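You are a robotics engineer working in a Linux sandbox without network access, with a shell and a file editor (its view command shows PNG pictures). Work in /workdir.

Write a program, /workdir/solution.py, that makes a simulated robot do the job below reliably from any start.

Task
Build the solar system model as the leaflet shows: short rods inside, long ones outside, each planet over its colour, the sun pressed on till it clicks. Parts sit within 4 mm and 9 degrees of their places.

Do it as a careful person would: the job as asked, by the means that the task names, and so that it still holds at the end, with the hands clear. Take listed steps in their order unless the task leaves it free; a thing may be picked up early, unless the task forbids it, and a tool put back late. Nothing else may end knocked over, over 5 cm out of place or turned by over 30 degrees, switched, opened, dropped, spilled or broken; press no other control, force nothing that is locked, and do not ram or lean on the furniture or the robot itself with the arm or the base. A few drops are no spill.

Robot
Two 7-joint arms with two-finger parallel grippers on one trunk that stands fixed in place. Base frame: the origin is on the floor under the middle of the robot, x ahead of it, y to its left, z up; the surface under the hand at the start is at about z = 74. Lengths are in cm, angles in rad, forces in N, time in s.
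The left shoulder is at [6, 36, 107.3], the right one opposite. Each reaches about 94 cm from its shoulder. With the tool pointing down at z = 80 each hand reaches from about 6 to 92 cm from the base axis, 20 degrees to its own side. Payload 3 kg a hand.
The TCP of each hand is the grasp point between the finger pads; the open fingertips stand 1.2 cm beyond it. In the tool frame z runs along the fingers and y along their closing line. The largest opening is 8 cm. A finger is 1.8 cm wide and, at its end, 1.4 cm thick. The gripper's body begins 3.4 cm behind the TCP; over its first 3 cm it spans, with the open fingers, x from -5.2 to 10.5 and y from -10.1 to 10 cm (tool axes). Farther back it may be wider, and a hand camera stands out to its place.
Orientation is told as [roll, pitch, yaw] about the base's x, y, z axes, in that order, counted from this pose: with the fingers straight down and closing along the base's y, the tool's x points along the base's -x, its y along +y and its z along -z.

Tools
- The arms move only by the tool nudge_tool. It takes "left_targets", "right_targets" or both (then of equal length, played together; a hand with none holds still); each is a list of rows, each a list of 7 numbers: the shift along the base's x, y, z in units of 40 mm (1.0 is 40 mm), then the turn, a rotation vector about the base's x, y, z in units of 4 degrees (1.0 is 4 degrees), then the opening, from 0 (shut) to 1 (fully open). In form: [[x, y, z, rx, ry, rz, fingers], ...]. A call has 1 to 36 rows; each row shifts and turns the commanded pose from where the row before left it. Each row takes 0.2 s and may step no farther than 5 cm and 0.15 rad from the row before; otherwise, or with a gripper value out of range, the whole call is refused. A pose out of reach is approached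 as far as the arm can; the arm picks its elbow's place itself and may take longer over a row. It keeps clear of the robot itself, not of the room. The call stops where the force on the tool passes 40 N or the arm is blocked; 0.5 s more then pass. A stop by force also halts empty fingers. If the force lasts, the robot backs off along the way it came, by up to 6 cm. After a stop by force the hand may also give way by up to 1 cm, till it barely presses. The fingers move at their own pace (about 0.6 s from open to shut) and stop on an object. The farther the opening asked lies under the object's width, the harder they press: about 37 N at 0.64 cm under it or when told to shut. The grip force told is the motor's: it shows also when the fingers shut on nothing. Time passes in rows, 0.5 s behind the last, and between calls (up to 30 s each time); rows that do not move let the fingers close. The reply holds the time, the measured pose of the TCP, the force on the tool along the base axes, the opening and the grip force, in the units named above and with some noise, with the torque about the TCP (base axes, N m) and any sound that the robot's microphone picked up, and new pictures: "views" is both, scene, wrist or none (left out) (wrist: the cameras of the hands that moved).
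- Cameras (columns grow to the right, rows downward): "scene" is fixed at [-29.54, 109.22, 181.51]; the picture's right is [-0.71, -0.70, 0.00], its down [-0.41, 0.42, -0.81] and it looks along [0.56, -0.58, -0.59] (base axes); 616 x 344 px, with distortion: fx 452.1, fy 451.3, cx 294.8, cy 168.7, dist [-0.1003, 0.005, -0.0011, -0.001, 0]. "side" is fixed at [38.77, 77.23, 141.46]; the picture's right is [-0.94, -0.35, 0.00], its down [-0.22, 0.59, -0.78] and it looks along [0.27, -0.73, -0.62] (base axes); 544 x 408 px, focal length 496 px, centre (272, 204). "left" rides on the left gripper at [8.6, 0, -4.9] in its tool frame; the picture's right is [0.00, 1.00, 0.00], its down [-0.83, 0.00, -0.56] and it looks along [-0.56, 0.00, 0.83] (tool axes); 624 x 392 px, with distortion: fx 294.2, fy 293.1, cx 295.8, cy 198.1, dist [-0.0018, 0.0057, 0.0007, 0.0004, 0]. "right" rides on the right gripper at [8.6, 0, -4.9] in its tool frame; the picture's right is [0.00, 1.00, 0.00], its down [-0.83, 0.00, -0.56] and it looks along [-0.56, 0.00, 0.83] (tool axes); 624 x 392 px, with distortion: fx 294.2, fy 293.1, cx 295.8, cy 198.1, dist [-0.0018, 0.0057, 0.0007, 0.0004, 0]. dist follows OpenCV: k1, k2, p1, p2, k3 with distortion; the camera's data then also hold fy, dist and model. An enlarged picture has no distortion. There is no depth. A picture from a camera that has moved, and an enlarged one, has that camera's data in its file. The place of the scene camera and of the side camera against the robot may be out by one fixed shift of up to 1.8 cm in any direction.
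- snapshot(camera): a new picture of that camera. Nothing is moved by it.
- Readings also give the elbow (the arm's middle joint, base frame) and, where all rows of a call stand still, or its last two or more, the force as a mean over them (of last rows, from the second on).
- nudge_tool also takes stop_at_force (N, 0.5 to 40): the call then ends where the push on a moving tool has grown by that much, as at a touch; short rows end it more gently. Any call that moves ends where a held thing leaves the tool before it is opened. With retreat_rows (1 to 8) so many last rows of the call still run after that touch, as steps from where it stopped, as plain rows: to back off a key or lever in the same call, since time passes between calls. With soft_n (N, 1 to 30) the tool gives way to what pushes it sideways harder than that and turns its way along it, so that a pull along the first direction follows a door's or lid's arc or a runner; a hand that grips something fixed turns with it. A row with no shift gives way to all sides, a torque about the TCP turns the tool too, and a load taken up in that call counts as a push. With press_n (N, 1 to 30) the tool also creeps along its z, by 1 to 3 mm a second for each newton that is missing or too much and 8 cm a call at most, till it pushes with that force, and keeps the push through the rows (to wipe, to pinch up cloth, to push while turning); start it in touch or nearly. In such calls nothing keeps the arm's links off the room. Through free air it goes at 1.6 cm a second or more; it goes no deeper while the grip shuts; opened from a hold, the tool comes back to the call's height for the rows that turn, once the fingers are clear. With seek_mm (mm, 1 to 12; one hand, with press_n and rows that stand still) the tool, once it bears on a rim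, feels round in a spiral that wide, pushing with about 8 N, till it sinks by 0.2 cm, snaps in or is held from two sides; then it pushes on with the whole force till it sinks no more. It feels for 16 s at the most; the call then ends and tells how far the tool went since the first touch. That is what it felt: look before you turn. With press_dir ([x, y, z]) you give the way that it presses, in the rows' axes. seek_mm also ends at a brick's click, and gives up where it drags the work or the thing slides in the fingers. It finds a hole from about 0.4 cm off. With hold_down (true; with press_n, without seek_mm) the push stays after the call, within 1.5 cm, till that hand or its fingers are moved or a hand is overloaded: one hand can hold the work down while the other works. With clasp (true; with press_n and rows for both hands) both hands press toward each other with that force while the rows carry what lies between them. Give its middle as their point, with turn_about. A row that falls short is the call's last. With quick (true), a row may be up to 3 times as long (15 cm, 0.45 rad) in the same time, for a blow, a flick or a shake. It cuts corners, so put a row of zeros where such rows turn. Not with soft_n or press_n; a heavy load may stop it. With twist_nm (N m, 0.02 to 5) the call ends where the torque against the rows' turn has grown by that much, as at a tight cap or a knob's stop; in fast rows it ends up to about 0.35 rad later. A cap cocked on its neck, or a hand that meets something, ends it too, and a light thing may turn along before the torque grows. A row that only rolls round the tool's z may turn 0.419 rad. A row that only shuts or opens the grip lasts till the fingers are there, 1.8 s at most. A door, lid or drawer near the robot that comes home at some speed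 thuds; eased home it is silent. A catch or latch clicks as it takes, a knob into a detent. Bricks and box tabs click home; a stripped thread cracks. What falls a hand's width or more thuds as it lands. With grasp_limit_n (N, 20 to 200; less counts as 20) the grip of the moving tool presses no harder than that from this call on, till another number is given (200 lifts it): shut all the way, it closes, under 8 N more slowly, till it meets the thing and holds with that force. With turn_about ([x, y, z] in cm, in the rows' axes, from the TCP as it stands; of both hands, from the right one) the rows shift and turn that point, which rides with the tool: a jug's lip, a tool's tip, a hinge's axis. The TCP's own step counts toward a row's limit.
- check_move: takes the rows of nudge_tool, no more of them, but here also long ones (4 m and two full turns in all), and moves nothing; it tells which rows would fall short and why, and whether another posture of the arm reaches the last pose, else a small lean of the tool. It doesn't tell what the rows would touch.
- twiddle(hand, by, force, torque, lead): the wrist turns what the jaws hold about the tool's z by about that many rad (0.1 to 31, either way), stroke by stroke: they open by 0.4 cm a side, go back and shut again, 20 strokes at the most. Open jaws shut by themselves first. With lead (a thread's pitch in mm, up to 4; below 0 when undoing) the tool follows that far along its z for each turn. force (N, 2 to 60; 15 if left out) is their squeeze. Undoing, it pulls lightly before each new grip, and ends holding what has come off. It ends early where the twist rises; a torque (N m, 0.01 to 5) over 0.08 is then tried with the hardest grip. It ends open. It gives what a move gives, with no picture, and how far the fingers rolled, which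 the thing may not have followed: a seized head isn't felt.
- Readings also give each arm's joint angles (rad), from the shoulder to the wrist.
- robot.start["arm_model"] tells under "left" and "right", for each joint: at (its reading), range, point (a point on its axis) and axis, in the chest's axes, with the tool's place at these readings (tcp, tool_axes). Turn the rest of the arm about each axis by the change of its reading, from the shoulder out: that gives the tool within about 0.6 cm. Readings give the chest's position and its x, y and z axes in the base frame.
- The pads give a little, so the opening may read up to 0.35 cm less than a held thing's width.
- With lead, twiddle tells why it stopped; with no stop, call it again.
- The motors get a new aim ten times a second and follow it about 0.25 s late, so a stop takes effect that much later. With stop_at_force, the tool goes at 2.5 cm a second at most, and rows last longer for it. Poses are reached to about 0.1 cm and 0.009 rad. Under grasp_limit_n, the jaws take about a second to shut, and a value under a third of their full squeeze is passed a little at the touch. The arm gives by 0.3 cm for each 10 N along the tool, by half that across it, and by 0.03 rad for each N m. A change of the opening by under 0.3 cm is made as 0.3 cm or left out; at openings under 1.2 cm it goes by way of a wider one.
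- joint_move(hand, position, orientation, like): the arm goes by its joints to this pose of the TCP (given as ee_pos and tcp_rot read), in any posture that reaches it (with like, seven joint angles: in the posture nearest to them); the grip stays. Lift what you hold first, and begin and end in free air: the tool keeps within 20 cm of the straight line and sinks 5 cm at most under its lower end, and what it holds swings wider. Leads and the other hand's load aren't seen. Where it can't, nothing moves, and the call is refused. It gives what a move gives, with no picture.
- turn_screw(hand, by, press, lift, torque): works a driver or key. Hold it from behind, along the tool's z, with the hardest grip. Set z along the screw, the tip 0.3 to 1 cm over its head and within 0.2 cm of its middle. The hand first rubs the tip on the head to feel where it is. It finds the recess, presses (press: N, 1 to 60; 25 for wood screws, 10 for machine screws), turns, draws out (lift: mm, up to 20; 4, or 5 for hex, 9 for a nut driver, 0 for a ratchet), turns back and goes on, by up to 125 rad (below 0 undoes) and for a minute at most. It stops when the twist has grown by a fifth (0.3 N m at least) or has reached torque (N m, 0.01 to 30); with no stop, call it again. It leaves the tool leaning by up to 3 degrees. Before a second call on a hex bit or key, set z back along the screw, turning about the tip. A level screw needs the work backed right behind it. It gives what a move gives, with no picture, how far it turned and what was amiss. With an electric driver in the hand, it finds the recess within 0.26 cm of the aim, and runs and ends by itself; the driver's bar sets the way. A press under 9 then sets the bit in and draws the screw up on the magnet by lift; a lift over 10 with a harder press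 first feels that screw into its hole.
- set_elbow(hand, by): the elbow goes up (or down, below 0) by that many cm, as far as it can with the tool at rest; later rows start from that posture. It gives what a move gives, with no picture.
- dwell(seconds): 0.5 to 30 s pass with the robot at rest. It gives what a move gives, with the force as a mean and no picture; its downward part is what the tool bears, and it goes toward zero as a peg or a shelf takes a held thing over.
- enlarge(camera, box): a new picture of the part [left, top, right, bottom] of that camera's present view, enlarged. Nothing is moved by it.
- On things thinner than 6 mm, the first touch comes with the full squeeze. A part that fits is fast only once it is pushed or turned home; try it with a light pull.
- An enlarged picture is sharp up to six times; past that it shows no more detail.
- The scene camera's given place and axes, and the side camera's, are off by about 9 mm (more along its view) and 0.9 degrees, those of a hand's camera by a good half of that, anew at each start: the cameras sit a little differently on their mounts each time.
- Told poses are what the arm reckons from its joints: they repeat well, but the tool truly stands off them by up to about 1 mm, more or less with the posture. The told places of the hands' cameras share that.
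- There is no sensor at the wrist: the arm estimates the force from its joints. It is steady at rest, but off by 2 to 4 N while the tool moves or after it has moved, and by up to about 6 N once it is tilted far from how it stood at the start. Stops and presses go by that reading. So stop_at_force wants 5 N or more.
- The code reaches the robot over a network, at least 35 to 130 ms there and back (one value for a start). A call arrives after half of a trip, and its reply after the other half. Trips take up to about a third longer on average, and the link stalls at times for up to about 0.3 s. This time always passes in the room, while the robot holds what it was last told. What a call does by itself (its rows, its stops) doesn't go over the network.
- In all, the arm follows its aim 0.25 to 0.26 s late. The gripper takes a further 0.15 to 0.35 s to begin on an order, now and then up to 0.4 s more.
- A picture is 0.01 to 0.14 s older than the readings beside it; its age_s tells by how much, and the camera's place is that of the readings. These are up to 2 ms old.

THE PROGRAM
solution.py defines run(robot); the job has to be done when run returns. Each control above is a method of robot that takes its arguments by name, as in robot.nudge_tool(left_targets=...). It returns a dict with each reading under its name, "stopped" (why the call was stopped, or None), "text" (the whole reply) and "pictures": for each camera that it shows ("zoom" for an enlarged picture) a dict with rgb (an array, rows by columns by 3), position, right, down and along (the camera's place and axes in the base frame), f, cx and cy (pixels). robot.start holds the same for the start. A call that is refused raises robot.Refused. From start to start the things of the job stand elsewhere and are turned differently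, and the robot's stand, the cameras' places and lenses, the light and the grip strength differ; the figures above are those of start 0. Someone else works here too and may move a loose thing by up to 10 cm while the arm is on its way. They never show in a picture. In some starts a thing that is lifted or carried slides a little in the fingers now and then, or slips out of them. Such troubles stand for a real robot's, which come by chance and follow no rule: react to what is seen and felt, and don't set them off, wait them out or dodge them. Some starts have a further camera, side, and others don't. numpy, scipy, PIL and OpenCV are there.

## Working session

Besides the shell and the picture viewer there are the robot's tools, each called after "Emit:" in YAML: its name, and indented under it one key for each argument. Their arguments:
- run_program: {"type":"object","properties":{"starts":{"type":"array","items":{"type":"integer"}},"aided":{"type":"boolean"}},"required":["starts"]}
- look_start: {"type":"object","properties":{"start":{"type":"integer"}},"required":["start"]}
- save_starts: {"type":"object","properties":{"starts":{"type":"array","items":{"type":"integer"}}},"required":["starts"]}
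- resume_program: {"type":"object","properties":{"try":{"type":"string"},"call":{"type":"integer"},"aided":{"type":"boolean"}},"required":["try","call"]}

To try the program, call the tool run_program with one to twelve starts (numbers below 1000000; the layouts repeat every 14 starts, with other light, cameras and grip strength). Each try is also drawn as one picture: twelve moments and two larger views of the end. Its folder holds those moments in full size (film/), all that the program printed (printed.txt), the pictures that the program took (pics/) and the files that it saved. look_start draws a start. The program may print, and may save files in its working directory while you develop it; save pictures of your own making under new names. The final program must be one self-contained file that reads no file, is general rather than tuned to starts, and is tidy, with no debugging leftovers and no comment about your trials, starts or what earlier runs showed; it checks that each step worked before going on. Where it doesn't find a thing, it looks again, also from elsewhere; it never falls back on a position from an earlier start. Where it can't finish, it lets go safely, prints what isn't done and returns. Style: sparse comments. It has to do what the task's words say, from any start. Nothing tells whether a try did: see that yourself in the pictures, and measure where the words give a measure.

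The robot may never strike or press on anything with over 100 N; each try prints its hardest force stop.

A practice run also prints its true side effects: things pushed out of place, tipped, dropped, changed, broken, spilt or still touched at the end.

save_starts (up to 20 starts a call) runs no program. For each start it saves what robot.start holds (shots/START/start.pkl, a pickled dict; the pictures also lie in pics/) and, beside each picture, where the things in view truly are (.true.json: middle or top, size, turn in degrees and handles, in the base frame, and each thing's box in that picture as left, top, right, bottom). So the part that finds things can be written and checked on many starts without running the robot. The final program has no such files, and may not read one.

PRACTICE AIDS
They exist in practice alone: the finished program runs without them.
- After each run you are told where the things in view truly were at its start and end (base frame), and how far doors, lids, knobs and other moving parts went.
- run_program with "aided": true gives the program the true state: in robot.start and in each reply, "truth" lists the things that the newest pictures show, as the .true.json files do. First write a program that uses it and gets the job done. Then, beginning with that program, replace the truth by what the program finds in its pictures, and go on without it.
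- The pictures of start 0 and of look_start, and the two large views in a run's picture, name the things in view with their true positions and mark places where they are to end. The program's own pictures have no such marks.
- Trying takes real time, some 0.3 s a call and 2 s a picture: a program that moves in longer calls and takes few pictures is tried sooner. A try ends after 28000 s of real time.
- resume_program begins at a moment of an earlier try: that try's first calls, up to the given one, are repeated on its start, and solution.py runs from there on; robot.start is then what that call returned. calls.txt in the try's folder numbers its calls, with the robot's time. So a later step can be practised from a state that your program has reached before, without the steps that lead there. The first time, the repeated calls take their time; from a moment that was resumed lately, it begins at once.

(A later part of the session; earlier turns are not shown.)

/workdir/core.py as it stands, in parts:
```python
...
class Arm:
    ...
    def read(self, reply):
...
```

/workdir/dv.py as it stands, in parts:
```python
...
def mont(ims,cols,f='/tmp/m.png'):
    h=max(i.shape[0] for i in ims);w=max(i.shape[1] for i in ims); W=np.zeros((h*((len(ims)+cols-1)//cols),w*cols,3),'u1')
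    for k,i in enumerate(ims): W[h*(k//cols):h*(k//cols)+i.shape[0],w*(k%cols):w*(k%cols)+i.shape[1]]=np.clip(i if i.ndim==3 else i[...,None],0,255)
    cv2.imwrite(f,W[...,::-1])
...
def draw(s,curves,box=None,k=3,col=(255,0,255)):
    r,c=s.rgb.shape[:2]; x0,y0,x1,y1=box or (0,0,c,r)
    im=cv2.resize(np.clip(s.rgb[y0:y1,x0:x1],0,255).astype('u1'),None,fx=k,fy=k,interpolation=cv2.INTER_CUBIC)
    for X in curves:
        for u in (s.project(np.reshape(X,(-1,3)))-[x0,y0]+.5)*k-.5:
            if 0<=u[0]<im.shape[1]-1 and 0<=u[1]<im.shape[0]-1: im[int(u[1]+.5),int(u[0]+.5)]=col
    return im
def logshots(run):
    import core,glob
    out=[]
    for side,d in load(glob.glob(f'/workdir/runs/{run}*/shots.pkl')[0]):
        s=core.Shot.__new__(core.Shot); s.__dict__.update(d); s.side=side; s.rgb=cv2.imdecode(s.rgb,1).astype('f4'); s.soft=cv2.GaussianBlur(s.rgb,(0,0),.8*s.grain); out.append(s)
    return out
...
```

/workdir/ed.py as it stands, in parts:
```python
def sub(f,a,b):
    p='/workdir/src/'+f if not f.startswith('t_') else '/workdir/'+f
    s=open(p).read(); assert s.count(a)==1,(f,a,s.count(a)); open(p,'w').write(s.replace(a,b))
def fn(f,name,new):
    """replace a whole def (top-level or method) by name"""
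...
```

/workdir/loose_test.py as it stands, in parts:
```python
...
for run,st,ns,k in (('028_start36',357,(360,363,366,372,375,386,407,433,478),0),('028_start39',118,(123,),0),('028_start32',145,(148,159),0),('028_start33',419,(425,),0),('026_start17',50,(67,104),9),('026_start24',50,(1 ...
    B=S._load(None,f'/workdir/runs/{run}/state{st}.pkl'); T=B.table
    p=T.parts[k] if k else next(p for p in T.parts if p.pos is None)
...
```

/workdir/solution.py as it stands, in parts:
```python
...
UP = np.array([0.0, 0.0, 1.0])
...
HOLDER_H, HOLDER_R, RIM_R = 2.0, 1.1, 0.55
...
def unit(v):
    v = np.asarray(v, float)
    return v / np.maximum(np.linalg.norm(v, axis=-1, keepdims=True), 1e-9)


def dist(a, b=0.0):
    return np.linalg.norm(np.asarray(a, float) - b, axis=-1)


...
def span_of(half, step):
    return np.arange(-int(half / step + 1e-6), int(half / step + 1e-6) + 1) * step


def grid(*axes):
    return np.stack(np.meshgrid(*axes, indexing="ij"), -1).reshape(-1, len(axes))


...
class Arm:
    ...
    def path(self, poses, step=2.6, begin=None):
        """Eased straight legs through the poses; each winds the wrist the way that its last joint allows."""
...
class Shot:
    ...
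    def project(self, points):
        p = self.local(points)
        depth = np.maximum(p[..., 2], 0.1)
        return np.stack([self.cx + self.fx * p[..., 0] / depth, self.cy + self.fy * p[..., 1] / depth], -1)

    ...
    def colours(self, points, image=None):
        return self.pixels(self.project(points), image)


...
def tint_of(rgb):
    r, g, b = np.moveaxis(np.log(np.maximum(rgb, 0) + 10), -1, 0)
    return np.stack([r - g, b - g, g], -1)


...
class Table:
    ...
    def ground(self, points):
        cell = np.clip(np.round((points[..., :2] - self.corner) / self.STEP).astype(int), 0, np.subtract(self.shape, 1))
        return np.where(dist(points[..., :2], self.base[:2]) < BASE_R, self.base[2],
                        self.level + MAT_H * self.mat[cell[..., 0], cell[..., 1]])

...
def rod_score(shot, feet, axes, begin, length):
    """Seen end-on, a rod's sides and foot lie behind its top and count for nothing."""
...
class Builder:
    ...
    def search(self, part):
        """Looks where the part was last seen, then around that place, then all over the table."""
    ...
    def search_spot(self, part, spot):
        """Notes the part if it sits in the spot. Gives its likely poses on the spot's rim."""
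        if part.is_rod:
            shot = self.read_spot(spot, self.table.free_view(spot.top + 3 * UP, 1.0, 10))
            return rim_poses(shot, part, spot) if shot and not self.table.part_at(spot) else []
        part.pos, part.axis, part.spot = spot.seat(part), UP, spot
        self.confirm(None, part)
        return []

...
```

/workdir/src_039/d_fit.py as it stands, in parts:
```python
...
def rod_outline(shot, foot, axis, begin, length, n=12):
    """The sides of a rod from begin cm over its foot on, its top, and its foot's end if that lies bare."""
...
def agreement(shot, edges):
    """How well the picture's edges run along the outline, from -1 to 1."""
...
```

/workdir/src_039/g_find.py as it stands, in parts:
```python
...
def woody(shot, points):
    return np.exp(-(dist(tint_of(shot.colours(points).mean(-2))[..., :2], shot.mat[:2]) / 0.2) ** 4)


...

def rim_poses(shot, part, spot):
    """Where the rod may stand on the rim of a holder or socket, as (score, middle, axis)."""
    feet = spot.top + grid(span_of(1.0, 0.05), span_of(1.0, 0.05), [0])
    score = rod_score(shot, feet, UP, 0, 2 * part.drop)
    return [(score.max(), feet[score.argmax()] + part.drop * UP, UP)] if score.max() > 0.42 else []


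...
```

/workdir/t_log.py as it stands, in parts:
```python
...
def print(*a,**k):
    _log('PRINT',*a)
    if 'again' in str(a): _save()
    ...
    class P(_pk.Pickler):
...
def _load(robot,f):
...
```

View /tmp/m.png

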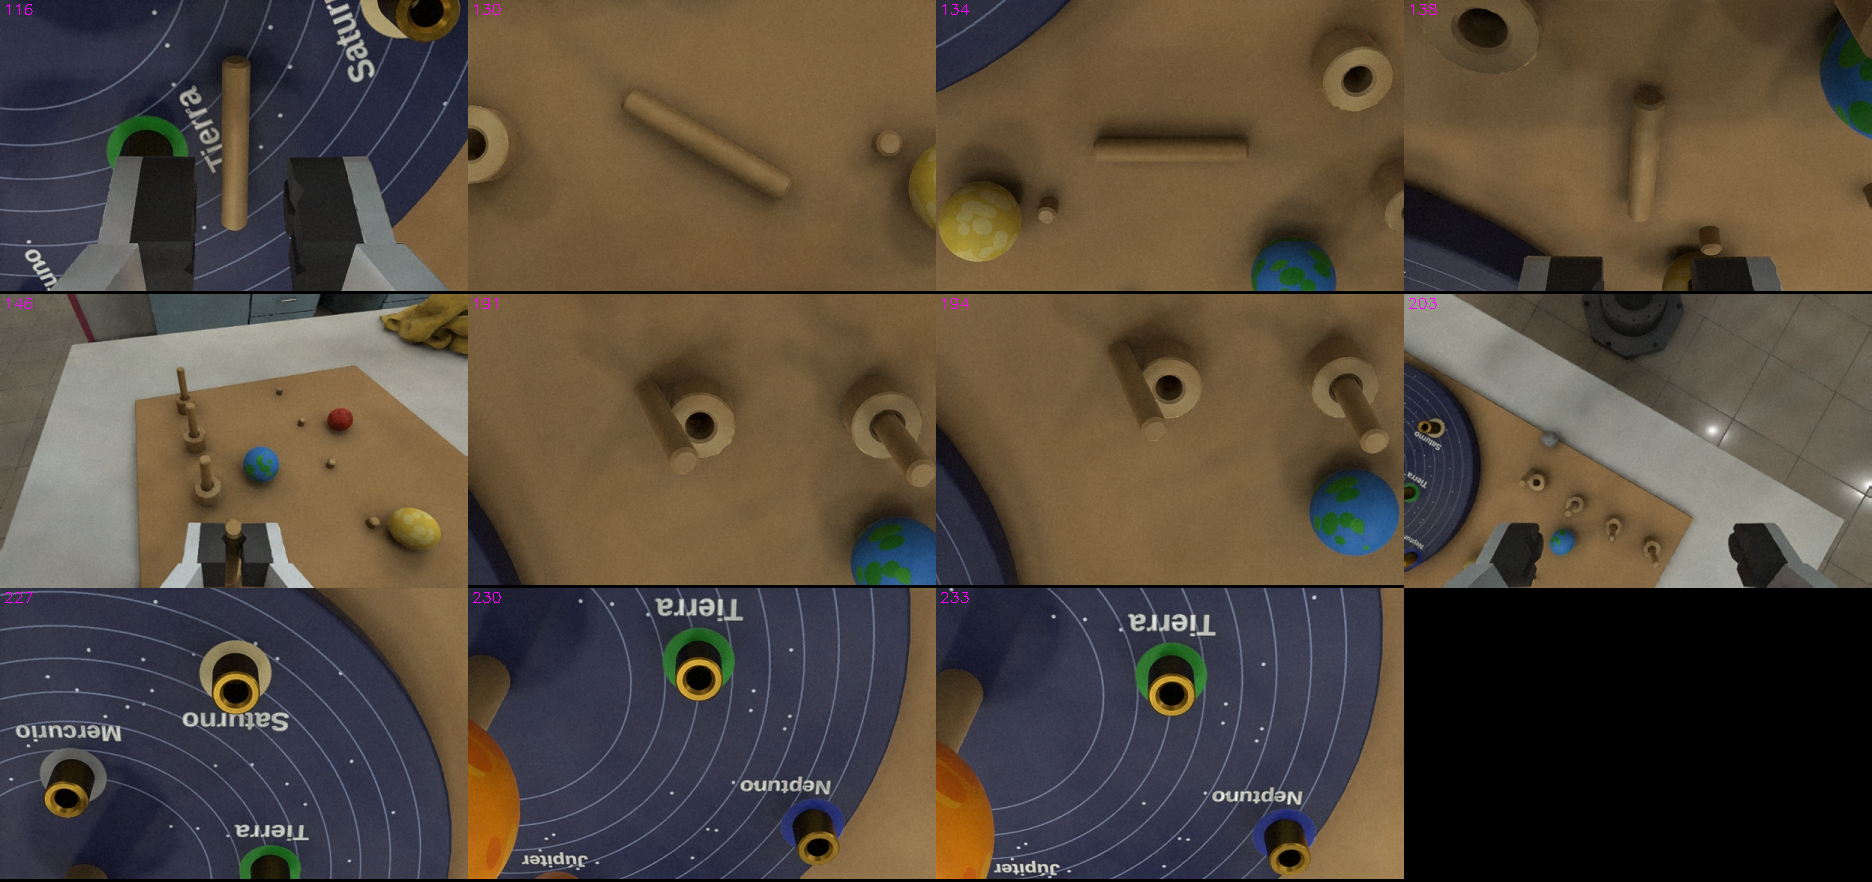

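```bash
cd /workdir; python3 - <<'EOF'
import glob,re
for f in sorted(glob.glob('runs/0[23]*_start*/log.txt')):
    if int(f[5:8])<29: continue
    L=open(f).read().split('\n')
    for i,l in enumerate(L):
        if 'SEARCH a' in l and 'False' not in l and not l.endswith('0.0, 0.0, 1.0]'):
            sc=[x.split('tilt')[-1] for x in L[i-2:i] if 'measure_rod' in x]
            nxt=next((x.split(']',1)[1].strip()[:40] for x in L[i+1:] if 'took' in x or 'PRINT' in x),'')
            print(f[5:17],sc,l.split('rod')[1],nxt)
EOF
grep -h -B2 -A6 "examine" runs/03*/log.txt | grep -A6 "measure_rod" | grep "measure_rod\|examine\|PRINT\|seated\|call" | cut -c1-140 | head -50
```

```text
029_start36/ [' 2.2 0.44', ' 1.7 0.69']  [74.84, -27.9, 75.19] [-0.08, 1.0, 0.03] took 0.68 [-1.76, -0.01, 1.1] [0.99, 0.0
030_start39/ [' 0.0 0.77', ' 0.1 0.74']  [69.36, 15.04, 76.72] [-0.97, 0.26, 0.0] took 0.66 [2.06, -0.0, 0.7] [-0.99, 0.0,
036_start65/ [' 1.2 0.80', ' 0.2 0.77']  [69.59, -14.68, 76.7] [-0.96, 0.28, 0.0] took 0.66 [-0.25, 0.0, 1.71] [-0.58, -0.
038_start88/ [' 0.2 0.66', ' 0.0 0.49']  [83.34, 30.21, 74.91] [1.0, -0.0, 0.0] took 3.04 [-0.01, -0.0, 0.3] [0.18, 0.0,
039_start101 [' 0.8 0.78', ' 0.0 0.69']  [75.19, 9.26, 76.71] [0.41, 0.91, 0.0] took 0.61 [-2.16, 0.0, 0.52] [0.94, -0.0
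039_start101 [' 5.5 0.43', ' 0.5 0.42']  [64.4, 20.5, 74.91] [-1.0, -0.01, 0.0] PRINT the fingers shut to 0.0 cm on a sh
039_start101 [' 2.1 0.45', ' 1.9 0.41']  [62.93, 40.23, 74.69] [-0.01, 1.0, 0.03] PRINT a short rod is not where it was; t
[213s #119]     measure_rod [-1.26, -0.0, -0.95] tilt 2.4 0.85
[213s #119]   examine [-2.82, 0.01, 2.22] [0.73, -0.0, -0.68] True
[238s #130]     call right [83.3, 2.12, 82.89] [-3.2, 5.0, -0.3] 0.63 
[259s #139]     measure_rod [-0.03, -0.04, 0.0] tilt 0.0 0.82
[259s #139]   seated a short rod [0.0, 0.0, 0.0] 0 
[192s #124] PRINT the sun does not go down; trying again
[204s #129]   examine [-0.06, -0.01, 0.28] [0.26, -0.49, -0.83] True
[250s #160]     measure_rod [-0.45, 0.0, 0.2] tilt 1.8 0.82
[250s #160]   examine [-1.64, 0.01, 1.49] [0.73, -0.0, -0.68] True
[274s #170]     call right [83.34, 1.78, 82.67] [0.9, -1.4, 1.5] 0.7 stopped in row 9 (right hand): the force on the tool changed by as much
[250s #151]     measure_rod [-0.63, -0.0, 0.24] tilt 0.3 0.79
[250s #151]   examine [-1.62, -0.0, 1.54] [0.58, 0.0, -0.81] True
[272s #160]     call right [83.29, -2.91, 81.42] [-1.4, 0.0, -1.6] 0.72 
[276s #163]     measure_rod [-0.02, 0.06, 0.0] tilt 0.0 0.81
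[481s #297]   examine [-0.06, -0.01, 0.64] [0.0, 1.0, -0.0] False
[493s #302]     call left [69.17, 13.03, 96.22] [0.0, -1.5, -0.2] 0.0 heard: thud | stopped in row 8 (left hand): the held thing left the to
[650s #351]     measure_rod [-0.01, -0.0, -1.75] tilt 0.3 0.72
[650s #351]   examine [-2.24, 0.0, 5.3] [0.42, -0.0, -0.91] True
[666s #360]     call left [84.72, 23.1, 88.3] [-1.7, 1.4, 4.7] 0.71 stopped in row 8 (left hand): the force on the tool changed by as much a
[673s #365]     call left [84.91, 23.13, 88.3] [-1.7, 1.2, 2.7] 0.71 stopped in row 8 (left hand): the force on the tool changed by as much 
[934s #493]     measure_rod [-0.17, 0.0, 0.07] tilt 1.5 0.88
[934s #493]   examine [-0.98, -0.01, 3.73] [0.28, 0.0, -0.96] True
[947s #500]     call left [84.98, 22.99, 88.31] [-2.9, 1.7, 6.0] 0.71 stopped in row 2 (left hand): the force on the tool changed by as much
[948s #501] PRINT the left hand fell short; trying again
[958s #506]     measure_rod [0.08, 0.0, -0.09] tilt 0.3 0.78
[958s #506]   examine [-0.96, -0.01, 3.84] [0.28, 0.0, -0.96] True
[970s #513]     call left [84.99, 23.16, 88.37] [-2.2, 0.9, 4.4] 0.71 stopped in row 3 (left hand): the force on the tool changed by as much
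[972s #514] PRINT the left hand fell short; trying again
[982s #519]     measure_rod [-0.41, 0.0, 0.03] tilt 2.5 0.77
[982s #519]   examine [-1.14, -0.01, 3.74] [0.32, 0.0, -0.95] True
[994s #526]     call left [85.07, 23.21, 88.36] [-1.4, 1.6, 3.9] 0.71 stopped in row 3 (left hand): the force on the tool changed by as much
[996s #527] PRINT the left hand fell short; trying again
[1006s #532]     measure_rod [-0.46, -0.0, -0.62] tilt 3.8 0.79
[1006s #532]   examine [-1.51, -0.01, 4.27] [0.38, 0.0, -0.92] True
[1018s #539]     call left [84.74, 22.98, 88.35] [-2.6, 1.7, 4.3] 0.71 stopped in row 4 (left hand): the force on the tool changed by as muc
[1020s #540] PRINT the left hand fell short; trying again
[1029s #545]     measure_rod [-0.45, 0.0, -0.18] tilt 0.5 0.76
[1029s #545]   examine [-1.96, -0.01, 4.3] [0.39, 0.0, -0.92] True
[1032s #547]     call right [67.44, -28.48, 103.28] [-2.5, 0.1, 0.4] 8.0 heard: thud | stopped in row 5 (left hand): the held thing left the
[1032s #547] PRINT the right hand fell short; trying again
[1041s #552] PRINT a long rod slipped from the fingers; trying again
[1055s #560]     measure_rod [0.58, -1.6, 0.0] tilt 1.1 0.16
[128s #87]   examine [-0.01, 0.0, 0.24] [0.34, 0.0, -0.94] True
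```

```bash
cd /workdir; grep -B14 -A22 "fell short" runs/039_start102/log.txt | cut -c1-190; grep -B12 -A3 "fell short" runs/039_start108/log.txt | cut -c1-190
```

```text
[396s #243]     fit_base [78.51, 11.03, 76.34, -0.01] 0.76
[396s #243]   sight [0.04, 0.11, 0.06]
[397s #245]     measure_ball Venus [-0.03, -0.02, -0.03] 0.78
[397s #245]     roll_of 2.9 0.59
[397s #245]     axis_of None
[397s #245]   held [-0.04, 0.06, 0.21] [-0.03, -0.03, -1.0]
[397s #246]     fit_base [78.57, 11.02, 76.27, -0.0] 0.67
[397s #246]   sight [0.12, 0.12, -0.01]
[398s #248]     measure_ball Venus [0.0, -0.0, 0.03] 0.78
[398s #248]     roll_of 2.6 0.56
[398s #248]     axis_of None
[398s #248]   held [-0.04, 0.06, 0.18] [-0.03, -0.03, -1.0]
[398s #249]     fit_base [78.56, 11.04, 76.32, -0.0] 0.72
[398s #249]   sight [0.1, 0.13, 0.04]
[402s #252] PRINT the left hand fell short; trying again
[402s #253]     measure_ball Venus [-0.05, -0.02, -0.09] 0.79
[402s #253]     roll_of 6.2 0.63
[402s #253]     axis_of None
[402s #253]   held [-0.03, 0.0, 0.28] [-0.11, 0.01, -0.99]
[402s #254]     check left hand would fall short: row 5 (row 5: the arm is stretched; short by 1.7 cm and 0.0 rad; another posture of the arm reaches the last pose)
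[402s #255]     check left hand would fall short: row 4, 5 (row 4: the arm is stretched; short by 0.9 cm and 0.0 rad; another posture of the arm reaches the last pose)
[402s #256]     check left hand would fall short: row 4, 5, 6 (row 4: the arm is stretched; short by 0.9 cm and 0.0 rad; another posture of the arm reaches the last pose)
[402s #257]     check left hand would fall short: row 4, 5, 6 (row 4: the arm is stretched; short by 0.9 cm and 0.0 rad; another posture of the arm reaches the last pose)
[412s #262]     measure_ball Venus [-0.07, 0.14, 0.05] 0.85
[412s #262]   examine [-0.03, 0.0, 0.28] [-0.11, 0.01, -0.99] True
[418s #265] PLAN Venus [69.54, 5.56, 95.97] tilt 59 left flat None [65.99, 24.49, 74.5] 90/-65 128/-6 early 0.00 cost 44.9
[423s #268]     measure_ball Venus [0.0, 0.0, -0.0] 0.76
[423s #268]     roll_of 0.0 0.64
[423s #268]     axis_of None
[423s #268]   held [-0.03, 0.01, 0.28] [-0.11, 0.01, -0.99]
[423s #268]   sight [0.0, -0.0, 0.0]
[427s #270]     call left [65.94, 24.44, 76.08] [0.0, 0.3, 2.2] 2.58 
[436s #275]     standing_rod 5.5 [0.85, 0.08]
[436s #275]   SEARCH a short rod [83.2, 6.66, 79.05] [0.0, 0.0, 1.0]
[440s #278]     measure_ball Venus [0.13, 0.02, 0.0] 0.97
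[440s #278]     axis_of None
[440s #279] PLAN Venus [66.12, 24.51, 75.75] tilt 0 left rod 1 [83.2, 6.66, 81.8] 128/-10 158/-10 early 1.05 cost 13.8
[384s #226]     measure_ball Venus [0.0, 0.0, -0.02] 0.84
[384s #226]     roll_of 8.6 0.63
[384s #226]     axis_of None
[384s #226]   held [-0.04, 0.01, 0.33] [-0.09, -0.02, -1.0]
[384s #227]     fit_base [78.53, 11.03, 76.3, 0.0] 0.84
[384s #227]   sight [-0.0, -0.03, -0.0]
[386s #229]     measure_ball Venus [0.0, 0.0, -0.0] 0.79
[386s #229]     roll_of 0.0 0.65
[386s #229]     axis_of None
[386s #229]   held [-0.04, 0.01, 0.33] [-0.09, -0.02, -1.0]
[386s #230]     fit_base [78.51, 10.98, 76.32, 0.0] 0.84
[386s #230]   sight [-0.02, -0.08, 0.02]
[389s #232] PRINT the left hand fell short; trying again
[389s #233]     measure_ball Venus [-0.0, -0.0, -0.0] 0.78
[389s #233]     roll_of 0.0 0.68
[389s #233]     axis_of None
```

```bash
cd /workdir; for s in 102 108 109; do echo == $s; grep -A8 "PLAN Venus" runs/039_start$s/log.txt | grep "PLAN\|check\|took\|call" | cut -c1-230; done; sed -n '244,256p' runs/039_start102/calls.txt | cut -c1-420; grep -A40 "fell short" runs/039_start108/log.txt | grep "check\|PLAN\|examine\|seated" | cut -c1-200
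```

```text
== 102
[373s #231] PLAN Venus [72.85, 44.93, 75.75] tilt 0 left rod 1 [83.2, 6.66, 81.8] -180/-10 120/-10 early 1.05 cost 19.9
[389s #239]   took 2.58 [-0.0, 0.0, 0.36] [-0.17, 0.0, -0.98]
[418s #265] PLAN Venus [69.54, 5.56, 95.97] tilt 59 left flat None [65.99, 24.49, 74.5] 90/-65 128/-6 early 0.00 cost 44.9
[427s #270]     call left [65.94, 24.44, 76.08] [0.0, 0.3, 2.2] 2.58 
[440s #279] PLAN Venus [66.12, 24.51, 75.75] tilt 0 left rod 1 [83.2, 6.66, 81.8] 128/-10 158/-10 early 1.05 cost 13.8
[454s #287]   took 2.58 [-0.01, 0.0, 0.28] [-0.17, -0.0, -0.99]
== 108
[356s #212] PLAN Venus [57.39, 40.42, 75.16] tilt 0 left rod 1 [83.26, 6.76, 81.81] 38/-10 120/-10 early 1.05 cost 19.6
[377s #223]   took 2.61 [-0.05, 0.0, 0.32] [-0.18, 0.0, -0.98]
[404s #245] PLAN Venus [69.58, 5.56, 95.94] tilt 60 left flat None [66.03, 24.58, 74.51] 90/-65 132/-5 early 0.00 cost 44.8
[414s #250]     call left [65.95, 24.62, 76.14] [1.3, 0.0, 2.0] 2.61 
[427s #259] PLAN Venus [66.03, 24.6, 75.76] tilt 0 left rod 1 [83.26, 6.76, 81.81] 128/-10 150/-10 early 1.05 cost 14.2
[444s #269]   took 2.61 [-0.03, -0.0, 0.33] [-0.17, -0.01, -0.99]
== 109
[486s #264] PLAN Venus [58.27, 48.99, 75.14] tilt 0 left rod 1 [83.24, 6.71, 81.79] 105/-10 120/-10 early 1.05 cost 22.4
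[505s #272]   took 2.75 [-0.04, -0.0, 0.32] [-0.18, 0.0, -0.98]
244 397.0 s nudge_tool
245 397.1 s enlarge
246 397.4 s snapshot
247 398.2 s nudge_tool
248 398.3 s enlarge
249 398.6 s snapshot
250 399.4 s nudge_tool
251 400.3 s nudge_tool
252 402.1 s nudge_tool
253 402.2 s enlarge
254 402.5 s check_move
255 402.6 s check_move
256 402.7 s check_move
[389s #234]     check left hand would fall short: row 5 (row 5: the arm is stretched; short by 1.7 cm and 0.0 rad; another posture of the arm reaches the last pose)
[389s #235]     check left hand would fall short: row 4, 5 (row 4: the arm is stretched; short by 1.7 cm and 0.0 rad; another posture of the arm reaches the last pose)
[389s #236]     check left hand would fall short: row 5, 6 (row 5: the arm is stretched; short by 0.9 cm and 0.0 rad; another posture of the arm reaches the last pose)
[389s #237]     check left hand would fall short: row 5, 6 (row 5: the arm is stretched; short by 0.9 cm and 0.0 rad; another posture of the arm reaches the last pose)
[399s #242]   examine [-0.04, 0.01, 0.33] [-0.09, -0.02, -1.0] True
[404s #245] PLAN Venus [69.58, 5.56, 95.94] tilt 60 left flat None [66.03, 24.58, 74.51] 90/-65 132/-5 early 0.00 cost 44.8
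[427s #259] PLAN Venus [66.03, 24.6, 75.76] tilt 0 left rod 1 [83.26, 6.76, 81.81] 128/-10 150/-10 early 1.05 cost 14.2
[464s #280]   seated Venus [0.08, 0.01, 0.0] 0 
[468s #284] PLAN Earth [73.32, 42.7, 75.91] tilt 0 left rod 2 [77.86, 18.65, 81.81] -180/25 -112/25 early 0.15 cost 10.3
```

```bash
cd /workdir; cat > /tmp/e.py <<'EOF'
from ed import *
fn('g_find.py','rim_poses','''
def poses_near(table, shot, part, spot):
    """Where the rod may stand on the rim of a holder or socket, or close beside it, as (score, middle, axis)."""
    near, found = grid(span_of(2.0, 0.05), span_of(2.0, 0.05), [0]), []
    for feet in (spot.top + near[dist(near) < HOLDER_R], np.r_[spot.top[:2], table.ground(spot.top)] + near[dist(near) > HOLDER_R]):
        shaft = feet[:, None] + np.outer([0.8, 1.3, 1.8], part.drop * UP)
        score = rod_score(shot, feet, UP, 0, 2 * part.drop) * woody(shot, shaft[..., None, :]).min(1)
        found.append((score.max(), feet[score.argmax()] + part.drop * UP, UP))
    return sorted((f for f in found if f[0] > 0.42), key=lambda f: -f[0])
''')
sub(J,'rim_poses(shot, part, spot)','poses_near(self.table, shot, part, spot)')
sub(J,"Gives its likely poses on the spot's rim.","Gives its likely poses close to the spot.")
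EOF
python3 -c "exec(open('/tmp/e.py').read())"; python3 mk.py t_log.py
cat > /tmp/t3.py <<'EOF'
import sys,re,glob; sys.path.insert(0,'/workdir')
import solution as S, dv, numpy as np, time
import builtins; P=builtins.print
def shots(run):
    d={s.n:s for s in dv.logshots(run)}
    for s in d.values(): s.__class__=S.Shot
    return d
for run,st in (('039_start101',191),('038_start91',162),('038_start90',93)):
    B=S._load(None,f'/workdir/runs/{run}/state{st}.pkl'); T=B.table; p=[q for q in T.parts if q.pos is None][0]; D=shots(run)
    ns=[int(m[1]) for m in re.finditer(r'#(\d+)\]\s+standing_rod 0',open(f'/workdir/runs/{run}/log.txt').read())]
    for n in ns[:26]+([191] if '101' in run else []):
        s=D[n]; mid=np.array(s.rgb.shape[1::-1])/2
        sp=min(T.holders+T.sockets,key=lambda h:S.dist(s.project(h.top+3.5*S.UP),mid))
        for sp in [sp]+([T.holders[6]] if n==165 else []):
            t=time.time(); r=S.poses_near(T,s,p,sp); P(run,n,sp.kind,sp.top[:2].round(1),[(round(f[0],2),f[1].round(2).tolist()) for f in r],round(time.time()-t,1))
P('lying')
for f in sorted(glob.glob('/workdir/runs/0[23]*_start*/log.txt')):
    run=f.split('/')[-2]
    if int(run[:3])<29: continue
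    L=open(f).read().split('\n')
    for i,l in enumerate(L):
        if 'SEARCH a' in l and 'False' not in l and not l.endswith('0.0, 0.0, 1.0]'):
            ns=[int(re.search(r'#(\d+)',x)[1]) for x in L[i-2:i] if 'measure_rod' in x]
            pos,ax=[np.array(eval(v)) for v in re.findall(r'\[[-\d., ]+\]',l.split('rod')[1])]; ax=S.unit(ax); d=4.5 if 'long' in l else 2.75; D=shots(run)
            P(run,[round(float(S.rod_score(D[n],(pos-d*ax)[None]+S.grid(*[S.span_of(.1,.05)]*3),ax,0,2*d).max()),2) for n in ns],[round(float(S.rod_score(D[n],(pos-d*ax)[None],ax,0,2*d)[0]),2) for n in ns])
EOF
python3 /tmp/t3.py 2>&1 | cut -c1-200
```

```text
039_start101 194 holder [68.6 22.1] [] 0.1
039_start101 224 socket [69.   7.1] [] 0.0
039_start101 230 socket [77.9  8.6] [] 0.0
039_start101 236 socket [84.9 13.2] [] 0.0
039_start101 239 socket [73.4  1. ] [] 0.0
039_start101 355 holder [68.6 22.1] [] 0.0
039_start101 358 socket [69.   7.1] [] 0.0
039_start101 364 socket [84.9 13.2] [] 0.0
039_start101 367 socket [77.9  8.6] [] 0.0
039_start101 422 socket [73.4  1. ] [] 0.0
039_start101 425 socket [88.5  2.8] [] 0.0
039_start101 191 holder [68.6 22.1] [] 0.0
038_start91 165 holder [68.6 27.8] [] 0.1
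038_start91 165 holder [68.6 33.6] [(np.float64(0.43), [68.29, 33.57, 79.27])] 0.0
038_start91 245 holder [68.6 27.8] [] 0.1
038_start91 315 holder [68.6 27.8] [] 0.1
038_start90 100 socket [77.9  3.6] [] 0.1
lying
029_start36 [0.41, 0.69] [0.34, 0.47]
030_start39 [0.8, 0.67] [0.77, 0.56]
036_start65 [0.84, 0.81] [0.84, 0.79]
038_start88 [0.65, 0.61] [0.57, 0.54]
039_start101 [0.79, 0.72] [0.65, 0.66]
039_start101 [0.44, 0.45] [0.41, 0.41]
039_start101 [0.46, 0.4] [0.43, 0.26]
```

```bash
cd /workdir; cat > /tmp/t4.py <<'EOF'
import sys,re,glob; sys.path.insert(0,'/workdir')
import solution as S, dv, numpy as np, time
import builtins; P=builtins.print
def shots(run):
    d={s.n:s for s in dv.logshots(run)}
    for s in d.values(): s.__class__=S.Shot
    return d
ims=[]
for run,st,ns,h in (('039_start101',191,(191,194,355),4),('038_start91',162,(165,),6)):
    B=S._load(None,f'/workdir/runs/{run}/state{st}.pkl'); T=B.table; D=shots(run); sp=T.holders[h]
    for n in ns:
        s=D[n]; near=S.grid(S.span_of(2.0, 0.05), S.span_of(2.0, 0.05), [0])
        for z in (0,2):
            feet=sp.top-z*S.UP+near; sc=S.rod_score(s,feet,S.UP,0,5.5); k=sc.argmax()
            shaft=feet[k]+np.outer([.8,1.3,1.8],2.75*S.UP)
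            P(run,n,z,round(sc[k],2),near[k].round(2),S.woody(s,shaft[:,None]).round(2),(S.tint_of(s.colours(shaft))[:,:2]-s.mat[:2]).round(2).tolist(),[round(float(S.agreement(s,[e])[0]),2) for e in S.rod_outline(s,feet[k][None],S.UP,0,5.5)])
            if z==2 or n==165: ims.append(dv.draw(s,[e.points for e in S.rod_outline(s,feet[k],S.UP,0,5.5,30)],k=1))
dv.mont(ims,3)
EOF
python3 /tmp/t4.py; sed -n 60,125p src/d_fit.py
```

```text
039_start101 191 0 0.38 [-0.25  0.05  0.  ] [0.97 1.   1.  ] [[-0.07999999821186066, 0.03999999910593033], [-0.019999999552965164, 0.009999999776482582], [-0.019999999552965164, 0.0]] [0.11, 0.1, 0.94]
039_start101 191 2 0.37 [0.5 0.  0. ] [0.96 1.   1.  ] [[-0.07999999821186066, 0.029999999329447746], [-0.019999999552965164, 0.019999999552965164], [-0.019999999552965164, 0.009999999776482582]] [0.03, 0.07, 0.99]
039_start101 194 0 0.38 [-0.2  0.   0. ] [0.99 1.   1.  ] [[-0.05000000074505806, 0.009999999776482582], [-0.019999999552965164, 0.019999999552965164], [-0.009999999776482582, 0.019999999552965164]] [0.11, 0.05, 0.99]
039_start101 194 2 0.44 [-1.65  0.    0.  ] [0.69 1.   0.9 ] [[0.05000000074505806, -0.15000000596046448], [-0.029999999329447746, -0.05000000074505806], [0.10000000149011612, 0.05999999865889549]] [-0.03, 0.98, 0.37]
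039_start101 355 0 0.37 [-0.25  0.    0.  ] [1. 1. 1.] [[-0.05000000074505806, 0.009999999776482582], [-0.009999999776482582, 0.009999999776482582], [-0.009999999776482582, 0.009999999776482582]] [0.16, -0.02, 0.98]
039_start101 355 2 0.37 [0.6  0.05 0.  ] [0.99 1.   1.  ] [[-0.07000000029802322, 0.019999999552965164], [-0.0, 0.0], [-0.009999999776482582, 0.009999999776482582]] [0.09, 0.08, 0.94]
038_start91 165 0 0.6 [-0.3  -0.05  0.  ] [0.72 0.8  0.86] [[0.07000000029802322, -0.14000000059604645], [0.07999999821186066, -0.10999999940395355], [0.05000000074505806, -0.10999999940395355]] [0.84, 0.04, 0.92]
038_start91 165 2 0.61 [0.55 0.45 0.  ] [0.57 0.79 0.59] [[0.07999999821186066, -0.15000000596046448], [0.07000000029802322, -0.11999999731779099], [0.07999999821186066, -0.15000000596046448]] [0.85, 0.0, 0.97]
        edges.append(Edge(end + ROD_R * out, np.cross(axis, out), out))
    return edges


def holder_outline(foot, n=24):
    return [circle(foot + HOLDER_H * UP, radius, k) for radius, k in ((HOLDER_R - 0.02, n), (RIM_R - 0.02, n // 2))]


def hidden(shot, points, balls=()):
    """Whether the camera's own fingers or one of the balls (x, y, z, r) lie before the points."""
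    eye = shot.to_tool(shot.pos)
    way = shot.to_tool(points) - eye
    way = np.where(np.abs(way) < 1e-6, 1e-6, way)
    covered = np.zeros(points.shape[:-1], bool)
    middles, halves, _ = gripper_boxes(shot.width)
    for middle, half in zip(middles[6:], halves[6:] + 0.08):
        a, b = (middle - half - eye) / way, (middle + half - eye) / way
        near, far = np.minimum(a, b).max(-1), np.maximum(a, b).min(-1)
        covered |= (near < far) & (near < 1) & (far > 0)
    if len(balls):
        reach = balls[:, :3] - shot.pos
        along = unit(points - shot.pos) @ reach.T
        covered |= ((dist(reach) ** 2 - along ** 2 < balls[:, 3] ** 2) & (along > 0)
                    & (along < dist(points, shot.pos)[..., None])).any(-1)
    return covered


def agreement(shot, edges):
    """How well the picture's edges run along the outline, from -1 to 1."""
    if shot.slopes is None:
        logs = cv2.GaussianBlur(np.log(np.maximum(shot.soft, 0) + 20), (0, 0), 0.5 * shot.grain) * shot.grain
        gx, gy = (cv2.Sobel(logs, -1, *order, scale=1 / 8) for order in ((1, 0), (0, 1)))
        xx, yy, xy = (gx * gx).sum(-1), (gy * gy).sum(-1), (gx * gy).sum(-1)
        shot.slopes = np.stack([yy - xx, -2 * xy], -1) / (xx + yy + 0.018 ** 2)[..., None]
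    points, along = (np.concatenate([getattr(e, name) for e in edges], -2) for name in ("points", "along"))
    uv = shot.project(points)
    tx, ty = np.moveaxis(unit(shot.project(points + 0.02 * along) - uv), -1, 0)
    slopes, seen = shot.pixels(uv, shot.slopes), shot.inside(uv)
    value = slopes[..., 0] * (tx * tx - ty * ty) + 2 * slopes[..., 1] * tx * ty
    return (value * seen).sum(-1) / np.maximum(seen.sum(-1), 0.7 * seen.shape[-1])


def trace(shot, edge, span, balls):
    """Seeks the picture's edge across the outline. Gives places, normals, weights and what is in view."""
    uv = shot.project(edge.points)
    tangent = unit(shot.project(edge.points + 0.01 * edge.along) - uv)
    normal = tangent[:, ::-1] * [1, -1]
    normal *= np.sign(((shot.project(edge.points + 0.01 * edge.outward) - uv) * normal).sum(-1, keepdims=True))
    steps = np.arange(-span - 3, span + 3.01, 0.5)
    line = uv[:, None] + shot.grain * steps[:, None] * normal[:, None]
    strength = edge.response(sum(shot.pixels(line + k * shot.grain * tangent[:, None]) for k in (-1, 0, 1)) / 3)
    steps = steps[1:-1]
    k = (strength * np.exp(-0.7 * (steps / span) ** 2) * (np.abs(steps) <= span)).argmax(1).clip(1, len(steps) - 2)
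    a, b, c = (strength[np.arange(len(k)), k + j] for j in (-1, 0, 1))
    seen = shot.inside(uv, 3) & (edge.in_front or ~hidden(shot, edge.points, balls))
    peak = (b >= a) & (b >= c) & seen
    offset = steps[k] + 0.25 * (a - c) / np.minimum(a - 2 * b + c, -1e-6) * peak
    return uv + shot.grain * offset[:, None] * normal, normal / shot.grain, peak * np.clip(b - 0.5, 0, 1), seen


def fit_edges(shots, outline, start, spread, spans, balls=()):
    """Fits x so that the edges outline(x, shot) lie on the pictures' edges. Gives x and the share that then does."""
    x, start, share = np.array(start, float), np.array(start, float), 0.0
    for span in spans:
        marks = [[np.concatenate(part) for part in zip(*(trace(shot, e, span, balls) for e in outline(x, shot)))]
                 for shot in shots]
```

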